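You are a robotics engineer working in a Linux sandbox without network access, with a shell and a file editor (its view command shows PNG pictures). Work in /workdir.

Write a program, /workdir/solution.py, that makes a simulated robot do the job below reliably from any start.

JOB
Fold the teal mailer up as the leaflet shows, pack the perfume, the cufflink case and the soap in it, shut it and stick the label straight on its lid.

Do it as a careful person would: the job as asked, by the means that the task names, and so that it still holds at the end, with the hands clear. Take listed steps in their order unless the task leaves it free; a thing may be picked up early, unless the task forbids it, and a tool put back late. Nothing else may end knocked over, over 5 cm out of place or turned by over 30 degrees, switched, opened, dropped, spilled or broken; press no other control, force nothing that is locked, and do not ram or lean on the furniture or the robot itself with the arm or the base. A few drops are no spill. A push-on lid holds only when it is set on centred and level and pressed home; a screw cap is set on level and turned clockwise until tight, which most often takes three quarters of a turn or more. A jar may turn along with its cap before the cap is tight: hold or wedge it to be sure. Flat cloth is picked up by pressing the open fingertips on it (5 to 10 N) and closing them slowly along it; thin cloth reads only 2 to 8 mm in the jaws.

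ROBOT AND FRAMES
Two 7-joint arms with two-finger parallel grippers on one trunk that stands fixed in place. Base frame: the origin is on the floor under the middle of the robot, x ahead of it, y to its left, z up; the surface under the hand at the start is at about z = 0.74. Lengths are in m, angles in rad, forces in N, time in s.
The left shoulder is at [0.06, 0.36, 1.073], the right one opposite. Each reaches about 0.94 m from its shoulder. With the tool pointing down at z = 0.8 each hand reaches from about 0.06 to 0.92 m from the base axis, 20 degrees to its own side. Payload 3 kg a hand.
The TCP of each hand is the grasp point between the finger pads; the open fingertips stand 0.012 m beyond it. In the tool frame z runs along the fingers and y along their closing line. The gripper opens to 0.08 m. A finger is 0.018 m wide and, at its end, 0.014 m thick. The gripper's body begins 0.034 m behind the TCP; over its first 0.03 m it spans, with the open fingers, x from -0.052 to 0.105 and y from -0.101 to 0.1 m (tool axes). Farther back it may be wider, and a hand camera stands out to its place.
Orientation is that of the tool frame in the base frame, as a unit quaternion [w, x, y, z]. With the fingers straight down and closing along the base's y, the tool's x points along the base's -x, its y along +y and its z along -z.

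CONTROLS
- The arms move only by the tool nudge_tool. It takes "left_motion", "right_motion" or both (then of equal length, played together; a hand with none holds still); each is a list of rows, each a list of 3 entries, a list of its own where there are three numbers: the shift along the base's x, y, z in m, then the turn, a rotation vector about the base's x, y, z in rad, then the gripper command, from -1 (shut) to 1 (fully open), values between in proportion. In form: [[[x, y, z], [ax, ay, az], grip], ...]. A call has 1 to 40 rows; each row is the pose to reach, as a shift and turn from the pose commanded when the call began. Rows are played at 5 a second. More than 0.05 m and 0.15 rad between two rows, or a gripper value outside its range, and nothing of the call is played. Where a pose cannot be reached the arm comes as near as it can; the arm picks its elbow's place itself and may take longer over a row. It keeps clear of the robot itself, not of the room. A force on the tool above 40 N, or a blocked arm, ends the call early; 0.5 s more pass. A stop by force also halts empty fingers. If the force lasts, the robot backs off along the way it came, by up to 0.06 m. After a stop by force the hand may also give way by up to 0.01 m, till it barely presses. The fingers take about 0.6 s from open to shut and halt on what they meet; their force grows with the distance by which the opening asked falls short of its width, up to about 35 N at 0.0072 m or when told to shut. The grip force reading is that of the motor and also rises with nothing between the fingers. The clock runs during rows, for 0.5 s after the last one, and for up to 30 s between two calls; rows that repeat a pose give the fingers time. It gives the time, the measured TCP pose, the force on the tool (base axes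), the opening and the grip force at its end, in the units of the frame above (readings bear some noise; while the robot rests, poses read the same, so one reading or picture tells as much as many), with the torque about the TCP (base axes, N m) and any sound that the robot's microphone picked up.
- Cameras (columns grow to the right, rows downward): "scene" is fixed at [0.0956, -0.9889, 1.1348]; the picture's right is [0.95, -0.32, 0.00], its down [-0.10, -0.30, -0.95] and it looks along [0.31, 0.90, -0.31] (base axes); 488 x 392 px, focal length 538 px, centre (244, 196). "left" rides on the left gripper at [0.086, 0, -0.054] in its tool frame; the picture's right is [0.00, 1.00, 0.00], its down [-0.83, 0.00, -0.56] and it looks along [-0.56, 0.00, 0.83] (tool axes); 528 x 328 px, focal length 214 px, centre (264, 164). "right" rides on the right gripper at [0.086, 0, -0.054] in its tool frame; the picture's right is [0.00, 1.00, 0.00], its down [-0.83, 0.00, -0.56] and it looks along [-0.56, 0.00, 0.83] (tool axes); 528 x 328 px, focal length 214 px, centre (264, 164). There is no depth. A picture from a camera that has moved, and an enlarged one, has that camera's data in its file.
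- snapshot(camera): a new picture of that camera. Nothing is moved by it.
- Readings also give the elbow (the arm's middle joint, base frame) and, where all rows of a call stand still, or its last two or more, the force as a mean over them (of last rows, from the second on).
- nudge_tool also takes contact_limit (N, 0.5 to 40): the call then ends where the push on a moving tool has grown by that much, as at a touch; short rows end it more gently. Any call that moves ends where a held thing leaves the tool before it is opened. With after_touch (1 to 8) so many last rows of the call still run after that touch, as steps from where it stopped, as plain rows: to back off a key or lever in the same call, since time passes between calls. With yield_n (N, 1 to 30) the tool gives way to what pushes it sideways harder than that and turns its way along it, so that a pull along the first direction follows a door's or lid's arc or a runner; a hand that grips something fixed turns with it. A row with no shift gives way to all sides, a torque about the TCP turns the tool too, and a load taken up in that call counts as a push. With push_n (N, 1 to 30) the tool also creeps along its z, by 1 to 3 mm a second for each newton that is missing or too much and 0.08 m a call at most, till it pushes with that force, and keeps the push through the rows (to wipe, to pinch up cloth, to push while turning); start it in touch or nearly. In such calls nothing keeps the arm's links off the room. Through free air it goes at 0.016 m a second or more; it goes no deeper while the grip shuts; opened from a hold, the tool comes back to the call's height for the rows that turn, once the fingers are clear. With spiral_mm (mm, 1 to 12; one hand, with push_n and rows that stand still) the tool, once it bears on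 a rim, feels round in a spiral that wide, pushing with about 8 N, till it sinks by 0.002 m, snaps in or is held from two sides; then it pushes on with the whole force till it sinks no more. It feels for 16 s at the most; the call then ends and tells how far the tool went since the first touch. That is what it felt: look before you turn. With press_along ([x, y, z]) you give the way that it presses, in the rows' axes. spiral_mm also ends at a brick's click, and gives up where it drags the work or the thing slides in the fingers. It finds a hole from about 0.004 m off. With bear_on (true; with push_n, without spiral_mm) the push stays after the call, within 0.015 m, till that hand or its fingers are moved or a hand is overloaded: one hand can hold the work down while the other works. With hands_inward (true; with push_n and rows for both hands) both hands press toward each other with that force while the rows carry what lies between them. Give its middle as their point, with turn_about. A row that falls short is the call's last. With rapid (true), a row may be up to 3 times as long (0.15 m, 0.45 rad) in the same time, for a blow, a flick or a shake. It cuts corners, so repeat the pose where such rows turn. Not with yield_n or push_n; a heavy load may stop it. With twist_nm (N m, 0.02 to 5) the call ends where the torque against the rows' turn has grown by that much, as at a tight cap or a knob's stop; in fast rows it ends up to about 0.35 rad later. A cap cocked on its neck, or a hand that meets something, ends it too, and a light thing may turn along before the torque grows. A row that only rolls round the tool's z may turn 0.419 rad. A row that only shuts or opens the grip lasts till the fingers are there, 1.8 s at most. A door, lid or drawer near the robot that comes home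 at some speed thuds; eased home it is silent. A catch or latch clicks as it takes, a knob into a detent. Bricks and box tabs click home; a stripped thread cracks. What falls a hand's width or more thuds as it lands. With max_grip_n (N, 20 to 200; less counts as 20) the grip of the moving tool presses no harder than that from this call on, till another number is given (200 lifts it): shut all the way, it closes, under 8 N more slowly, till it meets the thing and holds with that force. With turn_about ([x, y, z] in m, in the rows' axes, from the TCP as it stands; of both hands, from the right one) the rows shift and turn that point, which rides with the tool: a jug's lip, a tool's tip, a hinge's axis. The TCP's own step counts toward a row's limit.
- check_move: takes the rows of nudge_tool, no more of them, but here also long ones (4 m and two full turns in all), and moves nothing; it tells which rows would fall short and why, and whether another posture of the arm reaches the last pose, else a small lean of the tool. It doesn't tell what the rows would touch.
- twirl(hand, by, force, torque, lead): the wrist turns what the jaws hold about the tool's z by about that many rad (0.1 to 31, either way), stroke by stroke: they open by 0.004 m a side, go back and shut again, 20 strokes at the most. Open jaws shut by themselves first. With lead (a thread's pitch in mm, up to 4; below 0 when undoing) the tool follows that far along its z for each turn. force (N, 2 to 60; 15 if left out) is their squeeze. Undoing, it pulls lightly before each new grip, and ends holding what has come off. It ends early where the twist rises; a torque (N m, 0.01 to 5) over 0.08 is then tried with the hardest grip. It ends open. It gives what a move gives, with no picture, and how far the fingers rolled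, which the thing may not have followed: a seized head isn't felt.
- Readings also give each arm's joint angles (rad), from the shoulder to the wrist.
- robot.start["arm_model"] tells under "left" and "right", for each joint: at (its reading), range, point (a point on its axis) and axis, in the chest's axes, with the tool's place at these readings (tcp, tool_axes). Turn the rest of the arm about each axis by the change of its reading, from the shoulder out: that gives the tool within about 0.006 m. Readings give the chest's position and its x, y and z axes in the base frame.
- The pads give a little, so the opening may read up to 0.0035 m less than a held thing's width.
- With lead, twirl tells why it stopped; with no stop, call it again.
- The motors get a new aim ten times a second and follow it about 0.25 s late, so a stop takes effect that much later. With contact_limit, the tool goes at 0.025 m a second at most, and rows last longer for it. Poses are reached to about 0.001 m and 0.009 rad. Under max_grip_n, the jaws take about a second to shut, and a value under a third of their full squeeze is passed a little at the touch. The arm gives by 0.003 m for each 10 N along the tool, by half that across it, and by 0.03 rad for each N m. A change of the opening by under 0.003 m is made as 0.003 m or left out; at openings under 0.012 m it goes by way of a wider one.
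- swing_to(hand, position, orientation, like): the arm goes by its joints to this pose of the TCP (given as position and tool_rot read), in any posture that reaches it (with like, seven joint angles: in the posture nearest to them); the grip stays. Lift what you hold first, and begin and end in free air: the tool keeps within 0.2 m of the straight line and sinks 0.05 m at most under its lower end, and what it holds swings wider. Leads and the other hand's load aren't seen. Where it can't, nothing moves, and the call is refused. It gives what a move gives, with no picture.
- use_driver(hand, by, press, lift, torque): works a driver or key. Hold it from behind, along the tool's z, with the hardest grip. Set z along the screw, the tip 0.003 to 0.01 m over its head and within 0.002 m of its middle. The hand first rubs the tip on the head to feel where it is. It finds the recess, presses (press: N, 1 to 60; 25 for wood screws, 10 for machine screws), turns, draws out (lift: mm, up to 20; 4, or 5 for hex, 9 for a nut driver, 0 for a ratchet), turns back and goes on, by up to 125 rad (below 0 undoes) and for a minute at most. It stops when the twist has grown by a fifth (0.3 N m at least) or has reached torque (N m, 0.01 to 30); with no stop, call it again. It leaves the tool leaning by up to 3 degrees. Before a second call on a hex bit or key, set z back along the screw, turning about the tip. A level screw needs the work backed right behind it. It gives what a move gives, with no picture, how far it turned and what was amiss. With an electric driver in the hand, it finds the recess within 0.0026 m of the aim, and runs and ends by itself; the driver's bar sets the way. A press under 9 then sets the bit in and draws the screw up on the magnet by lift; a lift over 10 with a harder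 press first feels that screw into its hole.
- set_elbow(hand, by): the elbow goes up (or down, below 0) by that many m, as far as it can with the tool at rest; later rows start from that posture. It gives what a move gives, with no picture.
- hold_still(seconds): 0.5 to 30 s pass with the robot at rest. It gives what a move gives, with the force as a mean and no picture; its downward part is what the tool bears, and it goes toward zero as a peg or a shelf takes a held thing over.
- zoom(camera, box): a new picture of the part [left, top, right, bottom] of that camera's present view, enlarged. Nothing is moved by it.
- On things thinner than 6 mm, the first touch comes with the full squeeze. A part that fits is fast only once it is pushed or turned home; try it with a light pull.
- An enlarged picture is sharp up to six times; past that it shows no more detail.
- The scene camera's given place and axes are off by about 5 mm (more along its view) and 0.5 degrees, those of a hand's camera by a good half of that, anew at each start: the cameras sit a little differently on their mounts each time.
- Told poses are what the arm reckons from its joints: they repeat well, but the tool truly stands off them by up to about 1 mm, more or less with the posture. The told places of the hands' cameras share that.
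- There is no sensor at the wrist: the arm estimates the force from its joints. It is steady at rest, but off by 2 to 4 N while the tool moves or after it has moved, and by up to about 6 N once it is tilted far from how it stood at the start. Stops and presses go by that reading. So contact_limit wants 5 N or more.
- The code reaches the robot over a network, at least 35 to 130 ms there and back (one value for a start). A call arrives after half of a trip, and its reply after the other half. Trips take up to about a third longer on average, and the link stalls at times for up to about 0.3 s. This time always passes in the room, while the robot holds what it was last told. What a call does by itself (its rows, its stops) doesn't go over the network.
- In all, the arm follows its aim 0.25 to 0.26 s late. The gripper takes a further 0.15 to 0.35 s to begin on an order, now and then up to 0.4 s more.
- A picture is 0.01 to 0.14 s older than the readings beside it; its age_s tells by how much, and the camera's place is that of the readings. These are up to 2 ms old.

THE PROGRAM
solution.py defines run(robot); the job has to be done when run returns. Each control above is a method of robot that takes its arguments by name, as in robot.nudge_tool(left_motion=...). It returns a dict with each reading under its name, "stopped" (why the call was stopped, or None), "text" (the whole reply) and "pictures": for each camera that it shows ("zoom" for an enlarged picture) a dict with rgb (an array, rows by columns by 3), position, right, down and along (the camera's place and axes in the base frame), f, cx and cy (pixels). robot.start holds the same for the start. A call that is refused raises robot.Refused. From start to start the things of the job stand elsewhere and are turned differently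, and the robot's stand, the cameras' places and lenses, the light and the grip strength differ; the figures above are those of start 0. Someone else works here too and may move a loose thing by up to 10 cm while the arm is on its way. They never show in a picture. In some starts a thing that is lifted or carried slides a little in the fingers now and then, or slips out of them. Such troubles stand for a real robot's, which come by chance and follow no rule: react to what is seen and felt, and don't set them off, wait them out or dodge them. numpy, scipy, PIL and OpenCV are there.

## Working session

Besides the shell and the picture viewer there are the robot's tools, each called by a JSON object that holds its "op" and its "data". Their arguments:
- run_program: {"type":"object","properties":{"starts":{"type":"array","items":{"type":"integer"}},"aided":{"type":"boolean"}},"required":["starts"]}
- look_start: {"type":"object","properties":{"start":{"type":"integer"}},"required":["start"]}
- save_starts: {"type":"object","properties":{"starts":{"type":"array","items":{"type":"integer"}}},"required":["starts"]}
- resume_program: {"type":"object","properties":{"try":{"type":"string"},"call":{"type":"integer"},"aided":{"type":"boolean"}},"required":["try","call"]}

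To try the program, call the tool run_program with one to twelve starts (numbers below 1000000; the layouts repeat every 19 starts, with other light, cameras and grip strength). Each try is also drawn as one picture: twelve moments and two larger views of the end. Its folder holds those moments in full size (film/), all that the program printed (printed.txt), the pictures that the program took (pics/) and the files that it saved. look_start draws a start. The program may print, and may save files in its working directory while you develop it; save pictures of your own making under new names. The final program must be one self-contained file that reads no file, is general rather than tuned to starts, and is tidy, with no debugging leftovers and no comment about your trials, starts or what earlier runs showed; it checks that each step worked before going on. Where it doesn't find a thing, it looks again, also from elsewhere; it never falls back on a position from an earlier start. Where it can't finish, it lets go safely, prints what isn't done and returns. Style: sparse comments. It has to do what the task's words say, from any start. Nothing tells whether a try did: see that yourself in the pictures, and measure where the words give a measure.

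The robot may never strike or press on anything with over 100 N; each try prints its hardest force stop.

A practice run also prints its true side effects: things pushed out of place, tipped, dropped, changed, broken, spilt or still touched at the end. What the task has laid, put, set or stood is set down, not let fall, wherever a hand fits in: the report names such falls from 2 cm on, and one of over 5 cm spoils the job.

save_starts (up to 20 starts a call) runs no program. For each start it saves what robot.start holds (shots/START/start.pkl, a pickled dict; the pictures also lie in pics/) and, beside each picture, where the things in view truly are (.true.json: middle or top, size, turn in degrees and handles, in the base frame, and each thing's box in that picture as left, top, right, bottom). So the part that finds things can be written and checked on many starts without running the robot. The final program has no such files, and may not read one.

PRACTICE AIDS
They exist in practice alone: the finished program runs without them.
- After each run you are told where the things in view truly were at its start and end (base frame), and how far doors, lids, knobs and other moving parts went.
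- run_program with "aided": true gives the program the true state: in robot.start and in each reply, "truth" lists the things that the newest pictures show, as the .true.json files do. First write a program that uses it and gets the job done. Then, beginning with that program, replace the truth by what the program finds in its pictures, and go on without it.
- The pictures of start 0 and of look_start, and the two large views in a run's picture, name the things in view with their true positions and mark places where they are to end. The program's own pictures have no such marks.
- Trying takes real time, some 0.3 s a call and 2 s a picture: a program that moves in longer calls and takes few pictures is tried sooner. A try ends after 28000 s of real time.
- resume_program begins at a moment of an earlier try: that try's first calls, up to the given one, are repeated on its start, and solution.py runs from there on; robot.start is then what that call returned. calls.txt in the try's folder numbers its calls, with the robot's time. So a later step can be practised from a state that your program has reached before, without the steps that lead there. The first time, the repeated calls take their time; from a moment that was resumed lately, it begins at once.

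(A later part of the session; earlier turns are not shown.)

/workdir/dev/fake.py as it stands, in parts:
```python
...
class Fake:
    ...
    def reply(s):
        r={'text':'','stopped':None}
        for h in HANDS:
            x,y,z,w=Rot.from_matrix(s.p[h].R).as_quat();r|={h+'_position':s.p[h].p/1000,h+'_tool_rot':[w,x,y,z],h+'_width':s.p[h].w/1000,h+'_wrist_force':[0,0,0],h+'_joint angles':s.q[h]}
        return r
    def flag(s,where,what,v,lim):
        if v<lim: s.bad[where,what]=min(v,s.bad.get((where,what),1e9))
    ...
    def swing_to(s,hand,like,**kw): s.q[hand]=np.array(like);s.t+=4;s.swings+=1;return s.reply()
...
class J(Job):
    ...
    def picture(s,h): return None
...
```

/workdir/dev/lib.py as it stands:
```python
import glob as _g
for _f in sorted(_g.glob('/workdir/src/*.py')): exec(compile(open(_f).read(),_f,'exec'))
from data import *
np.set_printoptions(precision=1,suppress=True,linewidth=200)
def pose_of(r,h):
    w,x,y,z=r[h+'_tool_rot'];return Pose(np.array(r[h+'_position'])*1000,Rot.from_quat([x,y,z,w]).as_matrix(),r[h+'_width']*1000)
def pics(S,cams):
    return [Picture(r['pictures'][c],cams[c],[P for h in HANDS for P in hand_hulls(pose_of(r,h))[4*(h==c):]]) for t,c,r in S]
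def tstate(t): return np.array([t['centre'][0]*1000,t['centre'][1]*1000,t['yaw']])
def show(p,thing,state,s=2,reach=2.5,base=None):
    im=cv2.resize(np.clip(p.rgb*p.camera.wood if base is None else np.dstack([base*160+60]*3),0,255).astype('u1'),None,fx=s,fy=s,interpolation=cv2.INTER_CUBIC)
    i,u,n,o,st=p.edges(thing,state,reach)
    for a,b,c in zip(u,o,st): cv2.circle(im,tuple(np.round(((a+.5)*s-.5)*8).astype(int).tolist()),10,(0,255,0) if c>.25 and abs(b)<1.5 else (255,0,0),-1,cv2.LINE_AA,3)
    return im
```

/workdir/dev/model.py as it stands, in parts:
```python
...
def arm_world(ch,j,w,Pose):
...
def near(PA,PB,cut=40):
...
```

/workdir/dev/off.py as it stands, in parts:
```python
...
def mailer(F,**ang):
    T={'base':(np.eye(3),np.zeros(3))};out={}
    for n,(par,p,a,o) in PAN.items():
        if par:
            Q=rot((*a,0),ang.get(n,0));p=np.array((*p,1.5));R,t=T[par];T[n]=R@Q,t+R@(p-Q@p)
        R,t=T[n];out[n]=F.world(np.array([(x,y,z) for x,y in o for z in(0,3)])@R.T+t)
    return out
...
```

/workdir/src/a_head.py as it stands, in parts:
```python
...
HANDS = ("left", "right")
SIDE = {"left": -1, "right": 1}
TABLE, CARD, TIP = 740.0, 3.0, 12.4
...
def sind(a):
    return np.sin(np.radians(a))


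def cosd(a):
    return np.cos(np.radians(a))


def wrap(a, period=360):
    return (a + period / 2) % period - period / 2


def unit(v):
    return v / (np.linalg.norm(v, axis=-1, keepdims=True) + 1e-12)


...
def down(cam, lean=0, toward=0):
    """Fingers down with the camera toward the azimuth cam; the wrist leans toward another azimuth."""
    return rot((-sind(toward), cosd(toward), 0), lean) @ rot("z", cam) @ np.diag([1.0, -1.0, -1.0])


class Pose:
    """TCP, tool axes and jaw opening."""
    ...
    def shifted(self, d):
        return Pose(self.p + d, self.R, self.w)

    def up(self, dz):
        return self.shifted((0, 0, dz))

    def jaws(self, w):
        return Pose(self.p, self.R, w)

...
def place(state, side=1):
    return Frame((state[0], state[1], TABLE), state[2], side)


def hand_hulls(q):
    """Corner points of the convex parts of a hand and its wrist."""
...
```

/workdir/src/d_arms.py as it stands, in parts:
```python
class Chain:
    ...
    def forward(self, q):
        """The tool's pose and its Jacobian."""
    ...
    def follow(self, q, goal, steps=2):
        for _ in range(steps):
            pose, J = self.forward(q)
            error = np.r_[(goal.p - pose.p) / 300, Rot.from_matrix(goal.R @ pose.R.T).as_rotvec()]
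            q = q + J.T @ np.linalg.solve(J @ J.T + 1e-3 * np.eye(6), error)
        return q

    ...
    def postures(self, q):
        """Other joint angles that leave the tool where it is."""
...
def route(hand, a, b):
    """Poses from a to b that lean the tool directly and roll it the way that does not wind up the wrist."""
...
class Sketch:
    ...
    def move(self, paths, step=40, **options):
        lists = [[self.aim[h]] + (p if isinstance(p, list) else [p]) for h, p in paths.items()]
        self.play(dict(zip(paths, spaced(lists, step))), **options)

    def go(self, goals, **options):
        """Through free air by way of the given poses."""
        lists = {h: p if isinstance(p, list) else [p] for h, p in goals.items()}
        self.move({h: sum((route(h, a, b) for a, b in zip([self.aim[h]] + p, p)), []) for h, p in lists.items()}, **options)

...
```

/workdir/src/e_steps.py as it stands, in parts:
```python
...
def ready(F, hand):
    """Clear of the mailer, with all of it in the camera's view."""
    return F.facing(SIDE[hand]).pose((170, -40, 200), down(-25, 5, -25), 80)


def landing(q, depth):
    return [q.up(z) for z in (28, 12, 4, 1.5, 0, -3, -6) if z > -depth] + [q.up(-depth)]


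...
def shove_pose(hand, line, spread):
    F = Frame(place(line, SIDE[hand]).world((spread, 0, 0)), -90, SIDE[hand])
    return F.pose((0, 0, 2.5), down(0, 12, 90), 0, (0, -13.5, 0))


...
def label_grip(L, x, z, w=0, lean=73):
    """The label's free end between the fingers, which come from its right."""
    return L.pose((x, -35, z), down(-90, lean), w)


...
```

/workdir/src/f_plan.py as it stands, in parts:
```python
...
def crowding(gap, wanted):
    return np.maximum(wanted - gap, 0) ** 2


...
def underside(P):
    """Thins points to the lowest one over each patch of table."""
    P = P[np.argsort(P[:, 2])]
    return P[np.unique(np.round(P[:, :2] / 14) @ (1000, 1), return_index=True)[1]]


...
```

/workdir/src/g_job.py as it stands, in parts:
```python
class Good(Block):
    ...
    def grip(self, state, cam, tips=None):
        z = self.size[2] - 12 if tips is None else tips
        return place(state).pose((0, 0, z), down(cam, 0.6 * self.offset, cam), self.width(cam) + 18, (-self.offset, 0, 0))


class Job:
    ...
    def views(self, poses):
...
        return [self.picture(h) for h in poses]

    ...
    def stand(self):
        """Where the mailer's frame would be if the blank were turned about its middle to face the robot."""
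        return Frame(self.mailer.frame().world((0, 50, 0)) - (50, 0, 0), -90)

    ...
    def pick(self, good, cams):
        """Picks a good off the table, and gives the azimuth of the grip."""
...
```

```bash
cd /workdir; cat > ed <<'E'
#!/usr/bin/env python3
"""stdin: blocks '@@ file' / old / '=>' / new"""
import sys,re,glob
for blk in re.split(r'^@@ ',sys.stdin.read(),flags=re.M)[1:]:
    f,body=blk.split('\n',1);f=f if '/' in f else glob.glob(f'/workdir/src/{f}*')[0];old,new=re.split(r'^=>\n',body,flags=re.M);s=open(f).read()
    if new: old,new=old[:-1],new[:-1]
    if s.count(old)!=1: print('FAIL',s.count(old),f,old[:70]);continue
    open(f,'w').write(s.replace(old,new))
E
chmod +x ed; ./ed <<'E'
@@ f
np.mgrid[-1:2, -1:2, -1:2].T * (2, 1, 1)
=>
np.mgrid[-1:2, -1:2, -1:2].T * (1, 1, 2)
@@ f
        best = np.array((450.0, 0.0))
        for step in (45, 12, 4):
            spots = best + step * np.mgrid[-4:5, -4:5].reshape(2, -1).T
=>
        best = np.array((450.0, 20.0))
        for step, n in ((25, 8), (5, 4)):
            spots = best + step * np.mgrid[-n:n + 1, -n:n + 1].reshape(2, -1).T
@@ f
(0, 29, 0), (62, 72, 78))]
=>
(0, 29, 0), (60, 71, 70))]
@@ d
    def margin(self, q):
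=>
    def upright(self, hand, goal):
        """The joint angles for a pose with the elbow on top."""
        q = self.at
        for pose in route(hand, Pose(self.tcp, self.R), goal) + [goal] * 6:
            q = self.follow(q + q[2] * np.array((0.7, 0, -0.7, 0, 0, 0, 0)), pose)
        return q

    def margin(self, q):
@@ d
            x, y, z, w = Rot.from_matrix(aim.R).as_quat().tolist()
            try:
                self.reply = self.robot.swing_to(hand=hand, position=(aim.p / 1000).tolist(), orientation=[w, x, y, z],
                                                 like=best.tolist())
            except self.robot.Refused:
                pass
=>
            self.take_posture(hand, best)

    def unwind(self, hand):
        if abs(self.reply[hand + "_joint angles"][2]) > 0.6:
            self.take_posture(hand, self.chain[hand].upright(hand, self.aim[hand]))

    def take_posture(self, hand, q):
        x, y, z, w = Rot.from_matrix(self.aim[hand].R).as_quat().tolist()
        with suppress(self.robot.Refused):
            self.reply = self.robot.swing_to(hand=hand, position=(self.aim[hand].p / 1000).tolist(), orientation=[w, x, y, z],
                                             like=q.tolist())

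    def uncramped(self, hand, q):
        """The pose, moved away from the shoulder if the elbow cannot fold that far."""
        out = (q.p - 207 * q.R[:, 2] - self.chain[hand].point[0]) * (1, 1, 0)
        return q.shifted(unit(out) * max(0, 315 - np.linalg.norm(out)))
@@ d
        chain, now, aim = self.chain[hand], np.array(self.reply[hand + "_joint angles"]), self.aim[hand]
=>
        chain, now = self.chain[hand], np.array(self.reply[hand + "_joint angles"])
@@ d
            why = self.reply["stopped"] or "out of reach" * ("out of reach" in text)
=>
            short = [1000 * float(m) + 200 * float(rad) for m, rad in re.findall(r"short by ([\d.]+) m and ([\d.]+) rad", text)]
            why = self.reply["stopped"] or "out of reach" * (max(short, default=0) > 15)
@@ d
                if why or now.gap
=>
                if why or short or now.gap
@@ g
        self.arms.go(poses)
        return [self.picture(h) for h in poses]
=>
        """Takes the hands to their poses, keeping their height until they are nearly there, and their pictures."""
        poses = {h: self.arms.uncramped(h, q) for h, q in poses.items()}
        self.arms.go({h: [q.up(max(0, min(self.arms.aim[h].p[2], TABLE + 210) - q.p[2])), q] for h, q in poses.items()})
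        for hand in poses:
            self.arms.unwind(hand)
        return [self.picture(h) for h in poses]
@@ g
    def around(self, q):
        """The left hand's way to a pose, keeping its height until it is nearly there."""
        return [q.up(max(0, min(self.arms.aim["left"].p[2], TABLE + 215) - q.p[2])), q]

=>
@@ g
self.around(above)
=>
above
@@ g
down(cam, 3, cam)
=>
down(cam, 0.6 * self.offset, cam)
@@ g
-90 - yaw, 21.5).jaws(0)
=>
-90 - yaw, 21 + 0.15 * good.offset).jaws(0)
@@ g
        self.arms.go({"left": grip.up(70)})
        self.arms.move({"left": [grip.up(z) for z in (38, 22, 16, 12, 9, 6, 3, 0, 0)]})
=>
        self.arms.go({"left": grip.up(42), "right": ready(self.stand(), "right").shifted((40, -80, 0))})
        self.arms.move({"left": [grip.up(z) for z in (24, 17, 13, 10, 7, 4, 2, 0)]})
@@ g
 + 0.02 * crowding(state[0], 340))
=>
 + crowding(np.linalg.norm(state[:2] - shoulder), 360) / 4)
@@ g
        needed = self.needed()
=>
        needed, shoulder = self.needed(), self.arms.chain["left"].point[0, :2]
@@ e
    arms.move({"right": label_grip(L, 16, 140)}, 6)
=>
    arms.move({"right": label_grip(L, 16, 140)}, 6)
    arms.move({"right": label_grip(L, 16, 170)}, 15)
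@@ e
label_grip(D, 16, 140, 0, 65)
=>
label_grip(D, 16, 165, 0, 65)
@@ f
(-15, 182, 
=>
(-15, 188, 
@@ dev/fake.py
s.flag(where,'arms',d[0][0],45)
=>
s.flag(where.split('+')[0],d[0][1]+'/'+d[0][2],d[0][0],35)
@@ dev/fake.py
s.arms.go({h:ready(s.stand(),h) for h in HANDS if h!=s.pinching})
=>
s.views({h:ready(s.stand(),h) for h in HANDS if h!=s.pinching})
@@ dev/fake.py
10 if 'take_label' not in where else 0)
=>
10 if 'take_label' not in where else -12)
@@ dev/fake.py
.min()-740,4)
=>
.min()-740,3)
E
cat > fk <<'E'
#!/bin/bash
cd /workdir; export OMP_NUM_THREADS=1 OPENBLAS_NUM_THREADS=1; echo "$@" | tr ' ' '\n' | xargs -P2 -I{} sh -c './py dev/fake.py {} > /tmp/fk{} 2>&1'; for i in "$@"; do cat /tmp/fk$i | cut -c1-900; done
E
chmod +x fk; ./fk 0 2 4 7 8 13 16 12
```

```text
TROUBLE the blank does not slide into place
== 0 t=272 calls=123 swings=8 lift:325,-70(60) front:460,-10(1) back:375,-35(50) left:430,-10(42) right:470,-15(16) finish:445,-10(16)
   cuff>561,318 perf>421,358 soap>501,418 386,-209,-30 341,-125,-68 325,-70,-90 400,-65,-82
   shove l6/lobe 5; shove+2 r j4 6; shove+3 r j4 7
== 2 t=640 calls=222 swings=9 lift:420,-20(1) front:420,-20(14) back:420,-20(14) left:510,-5(1) right:510,-5(2) finish:510,-5(1)
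   perf>401,268 soap>421,368 cuff>501,368 495,-135,30 463,-94,-8 435,-55,-45 420,-27,-82 420,-20,-90 510,-5,-90
   shove l6/lobe -7; fold_front l6/lobe -5; feel_edge l6/lobe 3; fold_ears body/cw 28; lock_side body/tip+ 31; fold_ears w6/lobe 13; stow+6 l lid 3; stow+6 l tuck 3; stow+6 l left wing 6; stow+9 l lid 5; stow+9 l tuck 6; stow+9 l left wing 6; set_down+1 l right top 1; set_down+2 l right top 1; lay_label body/tip+ 28
== 4 t=591 calls=209 swings=8 lift:430,5(1) front:455,35(4) back:455,50(7) left:510,45(6) right:455,95(36) finish:500,65(103)
   soap>561,410 perf>421,410 461,40,-60 430,29,-90 455,35,-90 455,50,-90 510,45,-90 455,95,-90
   fold_front l6/lobe 26; feel_edge l6/lobe 29; fold_ears body/cw 28; lock_side body/tip+ 31; fold_ears cw/body 28; stow+6 l lid 3; stow+6 l tuck 3; stow+6 l left wing -0; stow+9 l lid 5; stow+9 l tuck 6; stow+9 l left wing 6; set_down+1 l right top 1; set_down+2 l right top 1; lay_label body/tip+ 28
== 7 t=599 calls=212 swings=8 lift:405,65(12) front:460,65(11) back:460,145(54) left:515,50(6) right:540,95(16) finish:530,80(22)
   cuff>649,490 perf>489,430 soap>409,490 395,78,-105 405,65,-90 460,145,-90 515,50,-90 540,95,-90
   fold_front l6/lobe 19; feel_edge l6/lobe 23; fold_ears body/cw 28; lock_side body/tip+ 31; fold_ears cw/body 28; stow+6 l lid 3; stow+6 l tuck 3; stow+6 l left wing 6; stow+9 l lid 5; stow+9 l tuck 6; stow+9 l left wing 6; set_down+1 l right top 1; set_down+2 l right top 1; lay_label body/tip+ 28
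TROUBLE the blank does not slide into place
== 8 t=251 calls=118 swings=9 lift:320,-5(51) front:455,0(1) back:400,5(25) left:465,10(17) right:465,10(16) finish:485,115(35)
   soap>421,410 perf>521,390 cuff>621,390 322,-16,-105 320,-5,-90 383,-43,-82 395,-43,-82
   shove+7 l left back ear -1; shove+7 l left wing -1; shove+8 l left back ear 2; shove+8 l left wing 1
== 13 t=558 calls=193 swings=8 lift:375,20(11) front:425,15(11) back:425,65(21) left:485,60(15) right:445,115(53) finish:500,85(111)
   cuff>501,438 soap>581,418 375,20,-90 485,60,-90 445,115,-90
   feel_edge l6/lobe 32; fold_front l6/lobe 28; fold_ears body/cw 28; lock_side body/tip+ 31; fold_ears cw/body 28; stow+6 l lid 3; stow+6 l tuck 3; stow+6 l left wing 6; stow+9 l lid 5; stow+9 l tuck 6; stow+9 l left wing 6; set_down+1 l right top 1; set_down+2 l right top 1; lay_label body/tip+ 28
== 16 t=635 calls=216 swings=12 lift:385,-15(7) front:460,-5(1) back:440,0(5) left:500,0(2) right:500,0(3) finish:500,0(0)
   perf>421,370 cuff>581,350 soap>501,430 448,-15,-195 416,31,-158 392,10,-120 385,-15,-90 500,0,-90
   shove l6/lobe 28; fold_front l6/lobe 6; feel_edge l6/lobe 11; look@fold_front+18 l j7 -44; fold_back+5 l j7 -145; fold_back+7 l j7 -138; fold_back+8 l j7 -141; fold_back+9 l j7 -140; fold_back+10 l j7 -138; look@fold_back+10 l j7 -128; fold_ears body/cw 28; lock_side body/tip+ 31; fold_ears w6/lobe 18; stow+6 l lid 3; stow+6 l tuck 3; stow+6 l left wing 6; stow+9 l lid 5; stow+9 l tuck 6; stow+9 l left wing 6; set_down+1 l right top 1; set_down+2 l right top 1; lay_label body/tip+ 28
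== 12 t=581 calls=204 swings=8 lift:440,5(2) front:545,0(29) back:480,0(1) left:510,0(1) right:520,40(1) finish:505,15(1)
   cuff>715,286 perf>635,346 440,5,-90 545,0,-90 480,0,-90 510,0,-90 520,40,-90
   shove+7 l left wing -1; shove+8 l left wing 3; fold_front l6/lobe 0; feel_edge l6/lobe 5; fold_ears body/cw 28; lock_side body/tip+ 31; fold_ears cw/body 28; stow+6 l lid 3; stow+6 l tuck 3; stow+6 l left wing -1; stow+9 l lid 5; stow+9 l tuck 6; stow+9 l left wing 6; set_down+1 l right top 1; set_down+2 l right top 1; lay_label body/tip+ 28
```

```bash
cd /workdir; ./ed <<'E'
@@ f
        rim = underside(mailer.rim(np.r_[0, 0, 0, mailer.state[3:]])[0][mailer.cut]) - self.MIDDLE
=>
        rim = mailer.rim(np.r_[0, 0, 0, mailer.state[3:]])[0]
        rim = underside(rim[mailer.cut & (rim[:, 2] < TABLE + 80)]) - self.MIDDLE
@@ f
        length = np.linalg.norm(way[near] / self.STEP * (1, 1, 2), axis=1)
=>
        steps = np.abs(way[near] / self.STEP)
@@ f
        order, options = np.argsort(self.rest[near] + length * (0.6 + toll)), []
=>
        order = np.argsort(self.rest[near] + 0.6 * np.linalg.norm(steps * (1, 1, 2), axis=1) + 0.8 * toll * steps.max(1))
        options = []
E
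cat > /tmp/a.py <<'E'
from fake import *
R=Fake()
def ps(h,q):
    c=R.ch[h];u=c.upright(h,q);P=list(c.postures(u));return [P[i] for i in(8,6,5)]+[u]+[P[i] for i in(0,1,3)]
for tag,F in(('front',place((420,-20,-90),-1)),('front',place((545,0,-90),-1)),('shove',(450,-200,-120)),('shove',(450,-200,-60))):
    Q={'left':F.pose((22,-120,0),down(0),0,(0,-13.6,0)),'right':F.pose((-92,31,3),down(110),80)} if tag=='front' else {h:shove_pose(h,F,105) for h in HANDS}
    A,B=ps('left',Q['left']),ps('right',Q['right']);print(tag,'right j3',[round(float(b[2]),1) for b in B],'j5',[round(float(b[4]),1) for b in B],'j7',[round(float(b[6]),1) for b in B],'elbow y',[int(R.old['right'].forward(b)[2][3][1]) for b in B])
    for a in A[1::2]:
        d=[(model.near(model.arm_world(R.old['left'],a,0,Pose),model.arm_world(R.old['right'],b,Q['right'].w,Pose),150))[0] for b in B]
        print(a,int(R.old['left'].forward(a)[2][3][1]),' '.join(f'{x:.0f}:{p}/{q}' for x,p,q in d))
E
./py /tmp/a.py
```

```text
front right j3 [-0.5, -0.2, -0.1, 0.0, 0.1, 0.3, 0.6] j5 [0.8, 0.4, 0.2, -0.0, -0.3, -0.5, -0.9] j7 [-2.8, -2.5, -2.4, -2.2, -2.0, -1.9, -1.6] elbow y [-162, -207, -228, -248, -269, -292, -347]
[ 1.3  0.4 -0.2  2.6  0.4  0.2 -0.9] 168 -19:l6/lobe -20:l6/lobe -2:l6/lobe 13:l6/lobe 34:l6/lobe 57:l6/lobe 59:cable/knob
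[ 1.   0.4  0.   2.6 -0.1  0.1 -0.5] 190 -19:l6/lobe -20:l6/lobe -2:l6/lobe 13:l6/lobe 34:l6/lobe 57:l6/lobe 59:cable/knob
[ 0.7  0.4  0.2  2.6 -0.5  0.2 -0.2] 215 -19:l6/lobe -20:l6/lobe -2:l6/lobe 13:l6/lobe 34:l6/lobe 57:l6/lobe 59:cable/knob
front right j3 [-0.6, -0.3, -0.1, 0.0, 0.2, 0.3, 0.6] j5 [0.8, 0.4, 0.2, -0.0, -0.2, -0.4, -0.9] j7 [-2.9, -2.6, -2.5, -2.3, -2.2, -2.0, -1.8] elbow y [-131, -188, -216, -243, -271, -300, -365]
[ 1.1  0.5 -0.2  2.4  0.4  0.3 -1.1] 169 -36:l6/lobe -28:l6/lobe -10:l6/lobe 5:l6/lobe 23:l6/lobe 43:l6/lobe 59:cable/knob
[ 0.7  0.5  0.   2.4 -0.   0.3 -0.8] 206 -36:l6/lobe -28:l6/lobe -10:l6/lobe 5:l6/lobe 23:l6/lobe 43:l6/lobe 59:cable/knob
[ 0.4  0.5  0.3  2.4 -0.5  0.3 -0.5] 246 -36:l6/lobe -28:l6/lobe -10:l6/lobe 5:l6/lobe 23:l6/lobe 43:l6/lobe 59:cable/knob
shove right j3 [-0.7, -0.3, -0.2, 0.0, 0.2, 0.3, 0.6] j5 [0.8, 0.5, 0.3, 0.1, -0.0, -0.2, -0.6] j7 [-2.0, -1.8, -1.6, -1.5, -1.4, -1.2, -0.9] elbow y [-222, -278, -301, -323, -345, -368, -422]
[ 1.1  0.9 -0.4  1.7  0.6  0.9 -1.1] 109 26:w6/lobe 54:w6/lobe 70:w6/lobe 88:w6/lobe 94:cw/knob 94:cw/knob 94:cw/knob
[ 0.8  0.8  0.   1.7  0.2  0.8 -0.9] 156 48:w6/lobe 75:w6/lobe 88:knob/lobe 94:cw/knob 94:cw/knob 94:cw/knob 94:cw/knob
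[ 0.5  0.9  0.4  1.7 -0.2  0.8 -0.7] 205 57:knob/lobe 77:knob/lobe 88:knob/lobe 94:cw/knob 94:cw/knob 94:cw/knob 94:cw/knob
shove right j3 [-0.7, -0.4, -0.2, 0.0, 0.2, 0.4, 0.7] j5 [0.8, 0.4, 0.2, 0.1, -0.1, -0.3, -0.7] j7 [-2.0, -1.7, -1.6, -1.5, -1.4, -1.2, -1.0] elbow y [-202, -269, -299, -328, -356, -386, -454]
[ 1.3  0.7 -0.4  2.   0.6  0.7 -1.1] 113 -27:l6/lobe -9:l6/lobe 5:l6/lobe 18:l6/lobe 35:l6/lobe 54:l6/lobe 90:l6/lobe
[ 0.9  0.7  0.   2.   0.3  0.6 -0.9] 152 -27:l6/lobe -9:l6/lobe 5:l6/lobe 18:l6/lobe 35:l6/lobe 54:l6/lobe 90:l6/lobe
[ 0.6  0.7  0.4  2.  -0.1  0.6 -0.6] 194 -27:l6/lobe -9:l6/lobe 5:l6/lobe 18:l6/lobe 35:l6/lobe 54:l6/lobe 90:l6/lobe
```

```bash
cd /workdir; ./ed <<'E'
@@ d
    def upright(self, hand, goal):
        """The joint angles for a pose with the elbow on top."""
=>
    def easy(self, hand, goal):
        """The joint angles for a pose with the elbow up and a little out, which keeps the forearms apart."""
@@ d
q + q[2] * np
=>
q + (q[2] - ELBOW_OUT) * np
@@ d
    def unwind(self, hand):
        if abs(self.reply[hand + "_joint angles"][2]) > 0.6:
            self.take_posture(hand, self.chain[hand].upright(hand, self.aim[hand]))
=>
    def unwind(self, hand, leeway=0.7):
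        q = self.reply[hand + "_joint angles"]
        if not -leeway < q[2] - ELBOW_OUT < 0.7 or abs(q[4]) > 1.7:
            self.take_posture(hand, self.chain[hand].easy(hand, self.aim[hand]))
@@ d
    def prepare(self, hand, path):
        pass
=>
    def prepare(self, hand, path):
        pass

    def unwind(self, hand, leeway):
        pass
@@ a
CELL = 4.0
=>
ELBOW_OUT = 0.45
CELL = 4.0
@@ e
    arms.move({h: landing(shove_pose(h, a, spread), 2) for h in HANDS})
=>
    arms.unwind("right", 0.12)
    arms.move({h: landing(shove_pose(h, a, spread), 2) for h in HANDS})
@@ e
    arms.move({hold: landing(weight, 8)})
    edge, floor
=>
    arms.unwind(hold, 0.12)
    arms.prepare(work, [at(128, 0), over(90), over(154), ready(F, work)])
    arms.move({hold: landing(weight, 8)})
    edge, floor
@@ e
    over = lambda a: at(crease + 47 * cosd(a), 47 * sind(a) + 2, 72, 25)
=>
@@ e
    weight = F.pose((-92, 31, CARD), down(110), 80)
=>
    over = lambda a: at(crease + 47 * cosd(a), 47 * sind(a) + 2, 72, 25)
    weight, crease = F.pose((-92, 31, CARD), down(110), 80), 59
@@ f
        for y, spread, skew in flat if self.mailer["back"] < 15 else [(-15, 188, wrap(before[2] + 90) / 2)]:
=>
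        for y, spread, skew in flat if self.mailer["back"] < 15 else [(-22, 192, wrap(before[2] + 90))]:
@@ dev/fake.py
2 if 'set_down' in where else 7)
=>
.5 if 'set_down' in where or 'stow' in where else 7)
@@ dev/fake.py
d[0][0],35)
=>
d[0][0],27)
E
./fk 0 2 4 8 16 12 18 1 5 14
```

```text
== 0 t=680 calls=228 swings=18 lift:325,-70(60) front:460,-10(1) back:375,-35(50) left:430,-10(42) right:470,-15(16) finish:445,-10(16)
   cuff>561,318 perf>421,358 soap>501,418 386,-209,-30 329,-125,-68 325,-70,-90 460,-10,-90 375,-35,-90 430,-10,-90 470,-15,-90 445,-10,-90
   shove+8 r right back ear -1; shove+8 r right wing -1; shove+8 r lid -1; shove+9 r lid -1; shove+9 r right back ear -1; shove+9 r right wing -1; fold_front l6/lobe 26; fold_ears w6/lobe 14
== 2 t=649 calls=221 swings=12 lift:420,-20(1) front:420,-20(14) back:420,-20(14) left:510,-5(1) right:510,-5(2) finish:510,-5(1)
   perf>401,268 soap>421,368 cuff>501,368 495,-195,30 463,-154,-8 435,-91,-45 422,-45,-75 420,-20,-90 510,-5,-90
   fold_back+7 r j3 7; fold_back+10 r j3 8; fold_ears w6/lobe 21
== 4 t=612 calls=209 swings=13 lift:430,5(1) front:455,35(4) back:455,50(7) left:510,45(6) right:455,95(36) finish:500,65(103)
   soap>561,410 perf>421,410 437,28,-60 418,17,-90 455,35,-90 455,50,-90 510,45,-90 455,95,-90
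   lift_back fore/fore -50; feel_edge fore/fore -46; lift_back elb/lobe -14; stow+6 l left wing -0
== 8 t=635 calls=217 swings=16 lift:320,-5(51) front:455,0(1) back:400,5(25) left:465,10(17) right:465,10(16) finish:485,115(35)
   soap>421,410 perf>521,390 cuff>621,390 308,-10,-98 320,-5,-90 455,0,-90 400,5,-90 465,10,-90
   shove+8 r right wing 3; shove+9 r right wing 3; fold_ears w6/lobe 21
== 16 t=647 calls=216 swings=15 lift:385,-15(7) front:460,-5(1) back:440,0(5) left:500,0(2) right:500,0(3) finish:500,0(0)
   perf>421,370 cuff>581,350 soap>501,430 448,-51,-195 416,-5,-158 392,10,-120 385,-15,-90 500,0,-90
   fold_ears w6/lobe 21
== 12 t=581 calls=204 swings=8 lift:440,5(2) front:545,0(29) back:480,0(1) left:510,0(1) right:520,40(1) finish:505,15(1)
   cuff>715,286 perf>635,346 440,5,-90 545,0,-90 480,0,-90 510,0,-90 520,40,-90
   shove+8 l left wing 4; stow+6 l left wing -1
== 18 t=594 calls=199 swings=13 lift:350,-55(33) front:460,-10(1) back:400,-35(28) left:455,-10(22) right:500,10(2) finish:470,-10(5)
   perf>421,348 cuff>661,368 350,-55,-90 455,-10,-90 500,10,-90 470,-10,-90
   fold_front l6/lobe 25; fold_ears w6/lobe 23
== 1 t=605 calls=201 swings=13 lift:400,-20(3) front:460,-5(1) back:460,-5(1) left:460,-5(18) right:460,-5(20) finish:485,60(11)
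   cuff>549,342 perf>429,362 soap>649,342 400,-20,-90 460,-5,-90
   fold_ears w6/lobe 12
== 5 t=646 calls=222 swings=13 lift:390,-35(8) front:460,-5(1) back:440,-20(6) left:495,-10(3) right:495,-10(5) finish:495,-10(0)
   soap>589,338 perf>449,358 cuff>549,438 427,-83,-15 400,-65,-52 390,-35,-90 460,-5,-90 440,-20,-90 495,-10,-90
   pick+5 r j4 4; look@sight+6 r j4 8; shove+8 r right back ear 4; shove+8 r right wing -1; shove+9 r right wing 0; fold_ears w6/lobe 17
== 14 t=606 calls=211 swings=11 lift:420,-20(1) front:420,-20(14) back:420,-20(14) left:510,-5(1) right:510,-5(2) finish:480,60(11)
   soap>429,330 perf>589,350 cuff>689,290 435,-21,-135 420,-13,-98 420,-20,-90 510,-5,-90
   set_down+1 l room -3; set_down+2 l room -3; fold_ears w6/lobe 21
```

```bash
cd /workdir; ./ed <<'E'
@@ d
        """The tool's pose and its Jacobian."""
=>
        """The tool's pose, its Jacobian and the elbow's place."""
@@ d
np.transpose(axes)])
=>
np.transpose(axes)]), points[3]
@@ d
            pose, J = self.forward(q)
=>
            pose, J, _ = self.forward(q)
@@ d
            return min(0.5, room) - 0.1 * np.abs(Q[:, 4]).max() - 0.05 * np.linalg.norm(q - now)
=>
            inward = max(max(0, 170 + SIDE[hand] * chain.forward(x)[2][1]) for x in Q[::8])
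            return min(0.5, room) - 0.1 * np.abs(Q[:, 4]).max() - 0.05 * np.linalg.norm(q - now) - inward / 300
@@ e
    arms.go({hold: grip.jaws(36).up(70)})
=>
    arms.go({hold: grip.jaws(36).up(70)})
    arms.unwind(hold, 0.2 if hold == "right" else 0.7)
@@ g
            fingers = np.vstack(hand_hulls(good.grip(state, 180 - state[2])))
=>
            fingers = np.vstack([P for cam in good.cams[:2] for P in hand_hulls(good.grip(state, cam))[4:]])
@@ g
        self.berth, self.offset = berth, offset
=>
        self.berth, self.offset, self.cams = berth, offset, range(0, 360, 90 if size[0] < 60 else 180)
@@ g
self.pick(good, range(0, 360, 90 if good.size[0] < 60 else 180))
=>
self.pick(good, good.cams)
@@ g
ready(self.stand(), "right").shifted((40, -80, 0))})
=>
self.arms.uncramped("right", ready(self.stand(), "right").shifted((0, -80, 0)))})
E
./fk 4 14; ./build
```

```text
== 4 t=612 calls=209 swings=13 lift:430,5(1) front:455,35(4) back:455,50(7) left:510,45(6) right:455,95(36) finish:500,65(103)
   soap>561,410 perf>421,410 437,28,-60 418,17,-90 455,35,-90 455,50,-90 510,45,-90 455,95,-90
   feel_edge elb/lobe 26; lift_back elb/lobe 25; look@lift_back+16 l j3 8; stow+6 l left wing -0
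== 14 t=621 calls=211 swings=14 lift:420,-20(1) front:420,-20(14) back:420,-20(14) left:510,-5(1) right:510,-5(2) finish:480,60(11)
   soap>429,330 perf>589,350 cuff>669,430 435,-21,-135 420,-13,-98 420,-20,-90 510,-5,-90
   fold_ears w6/lobe 22
```

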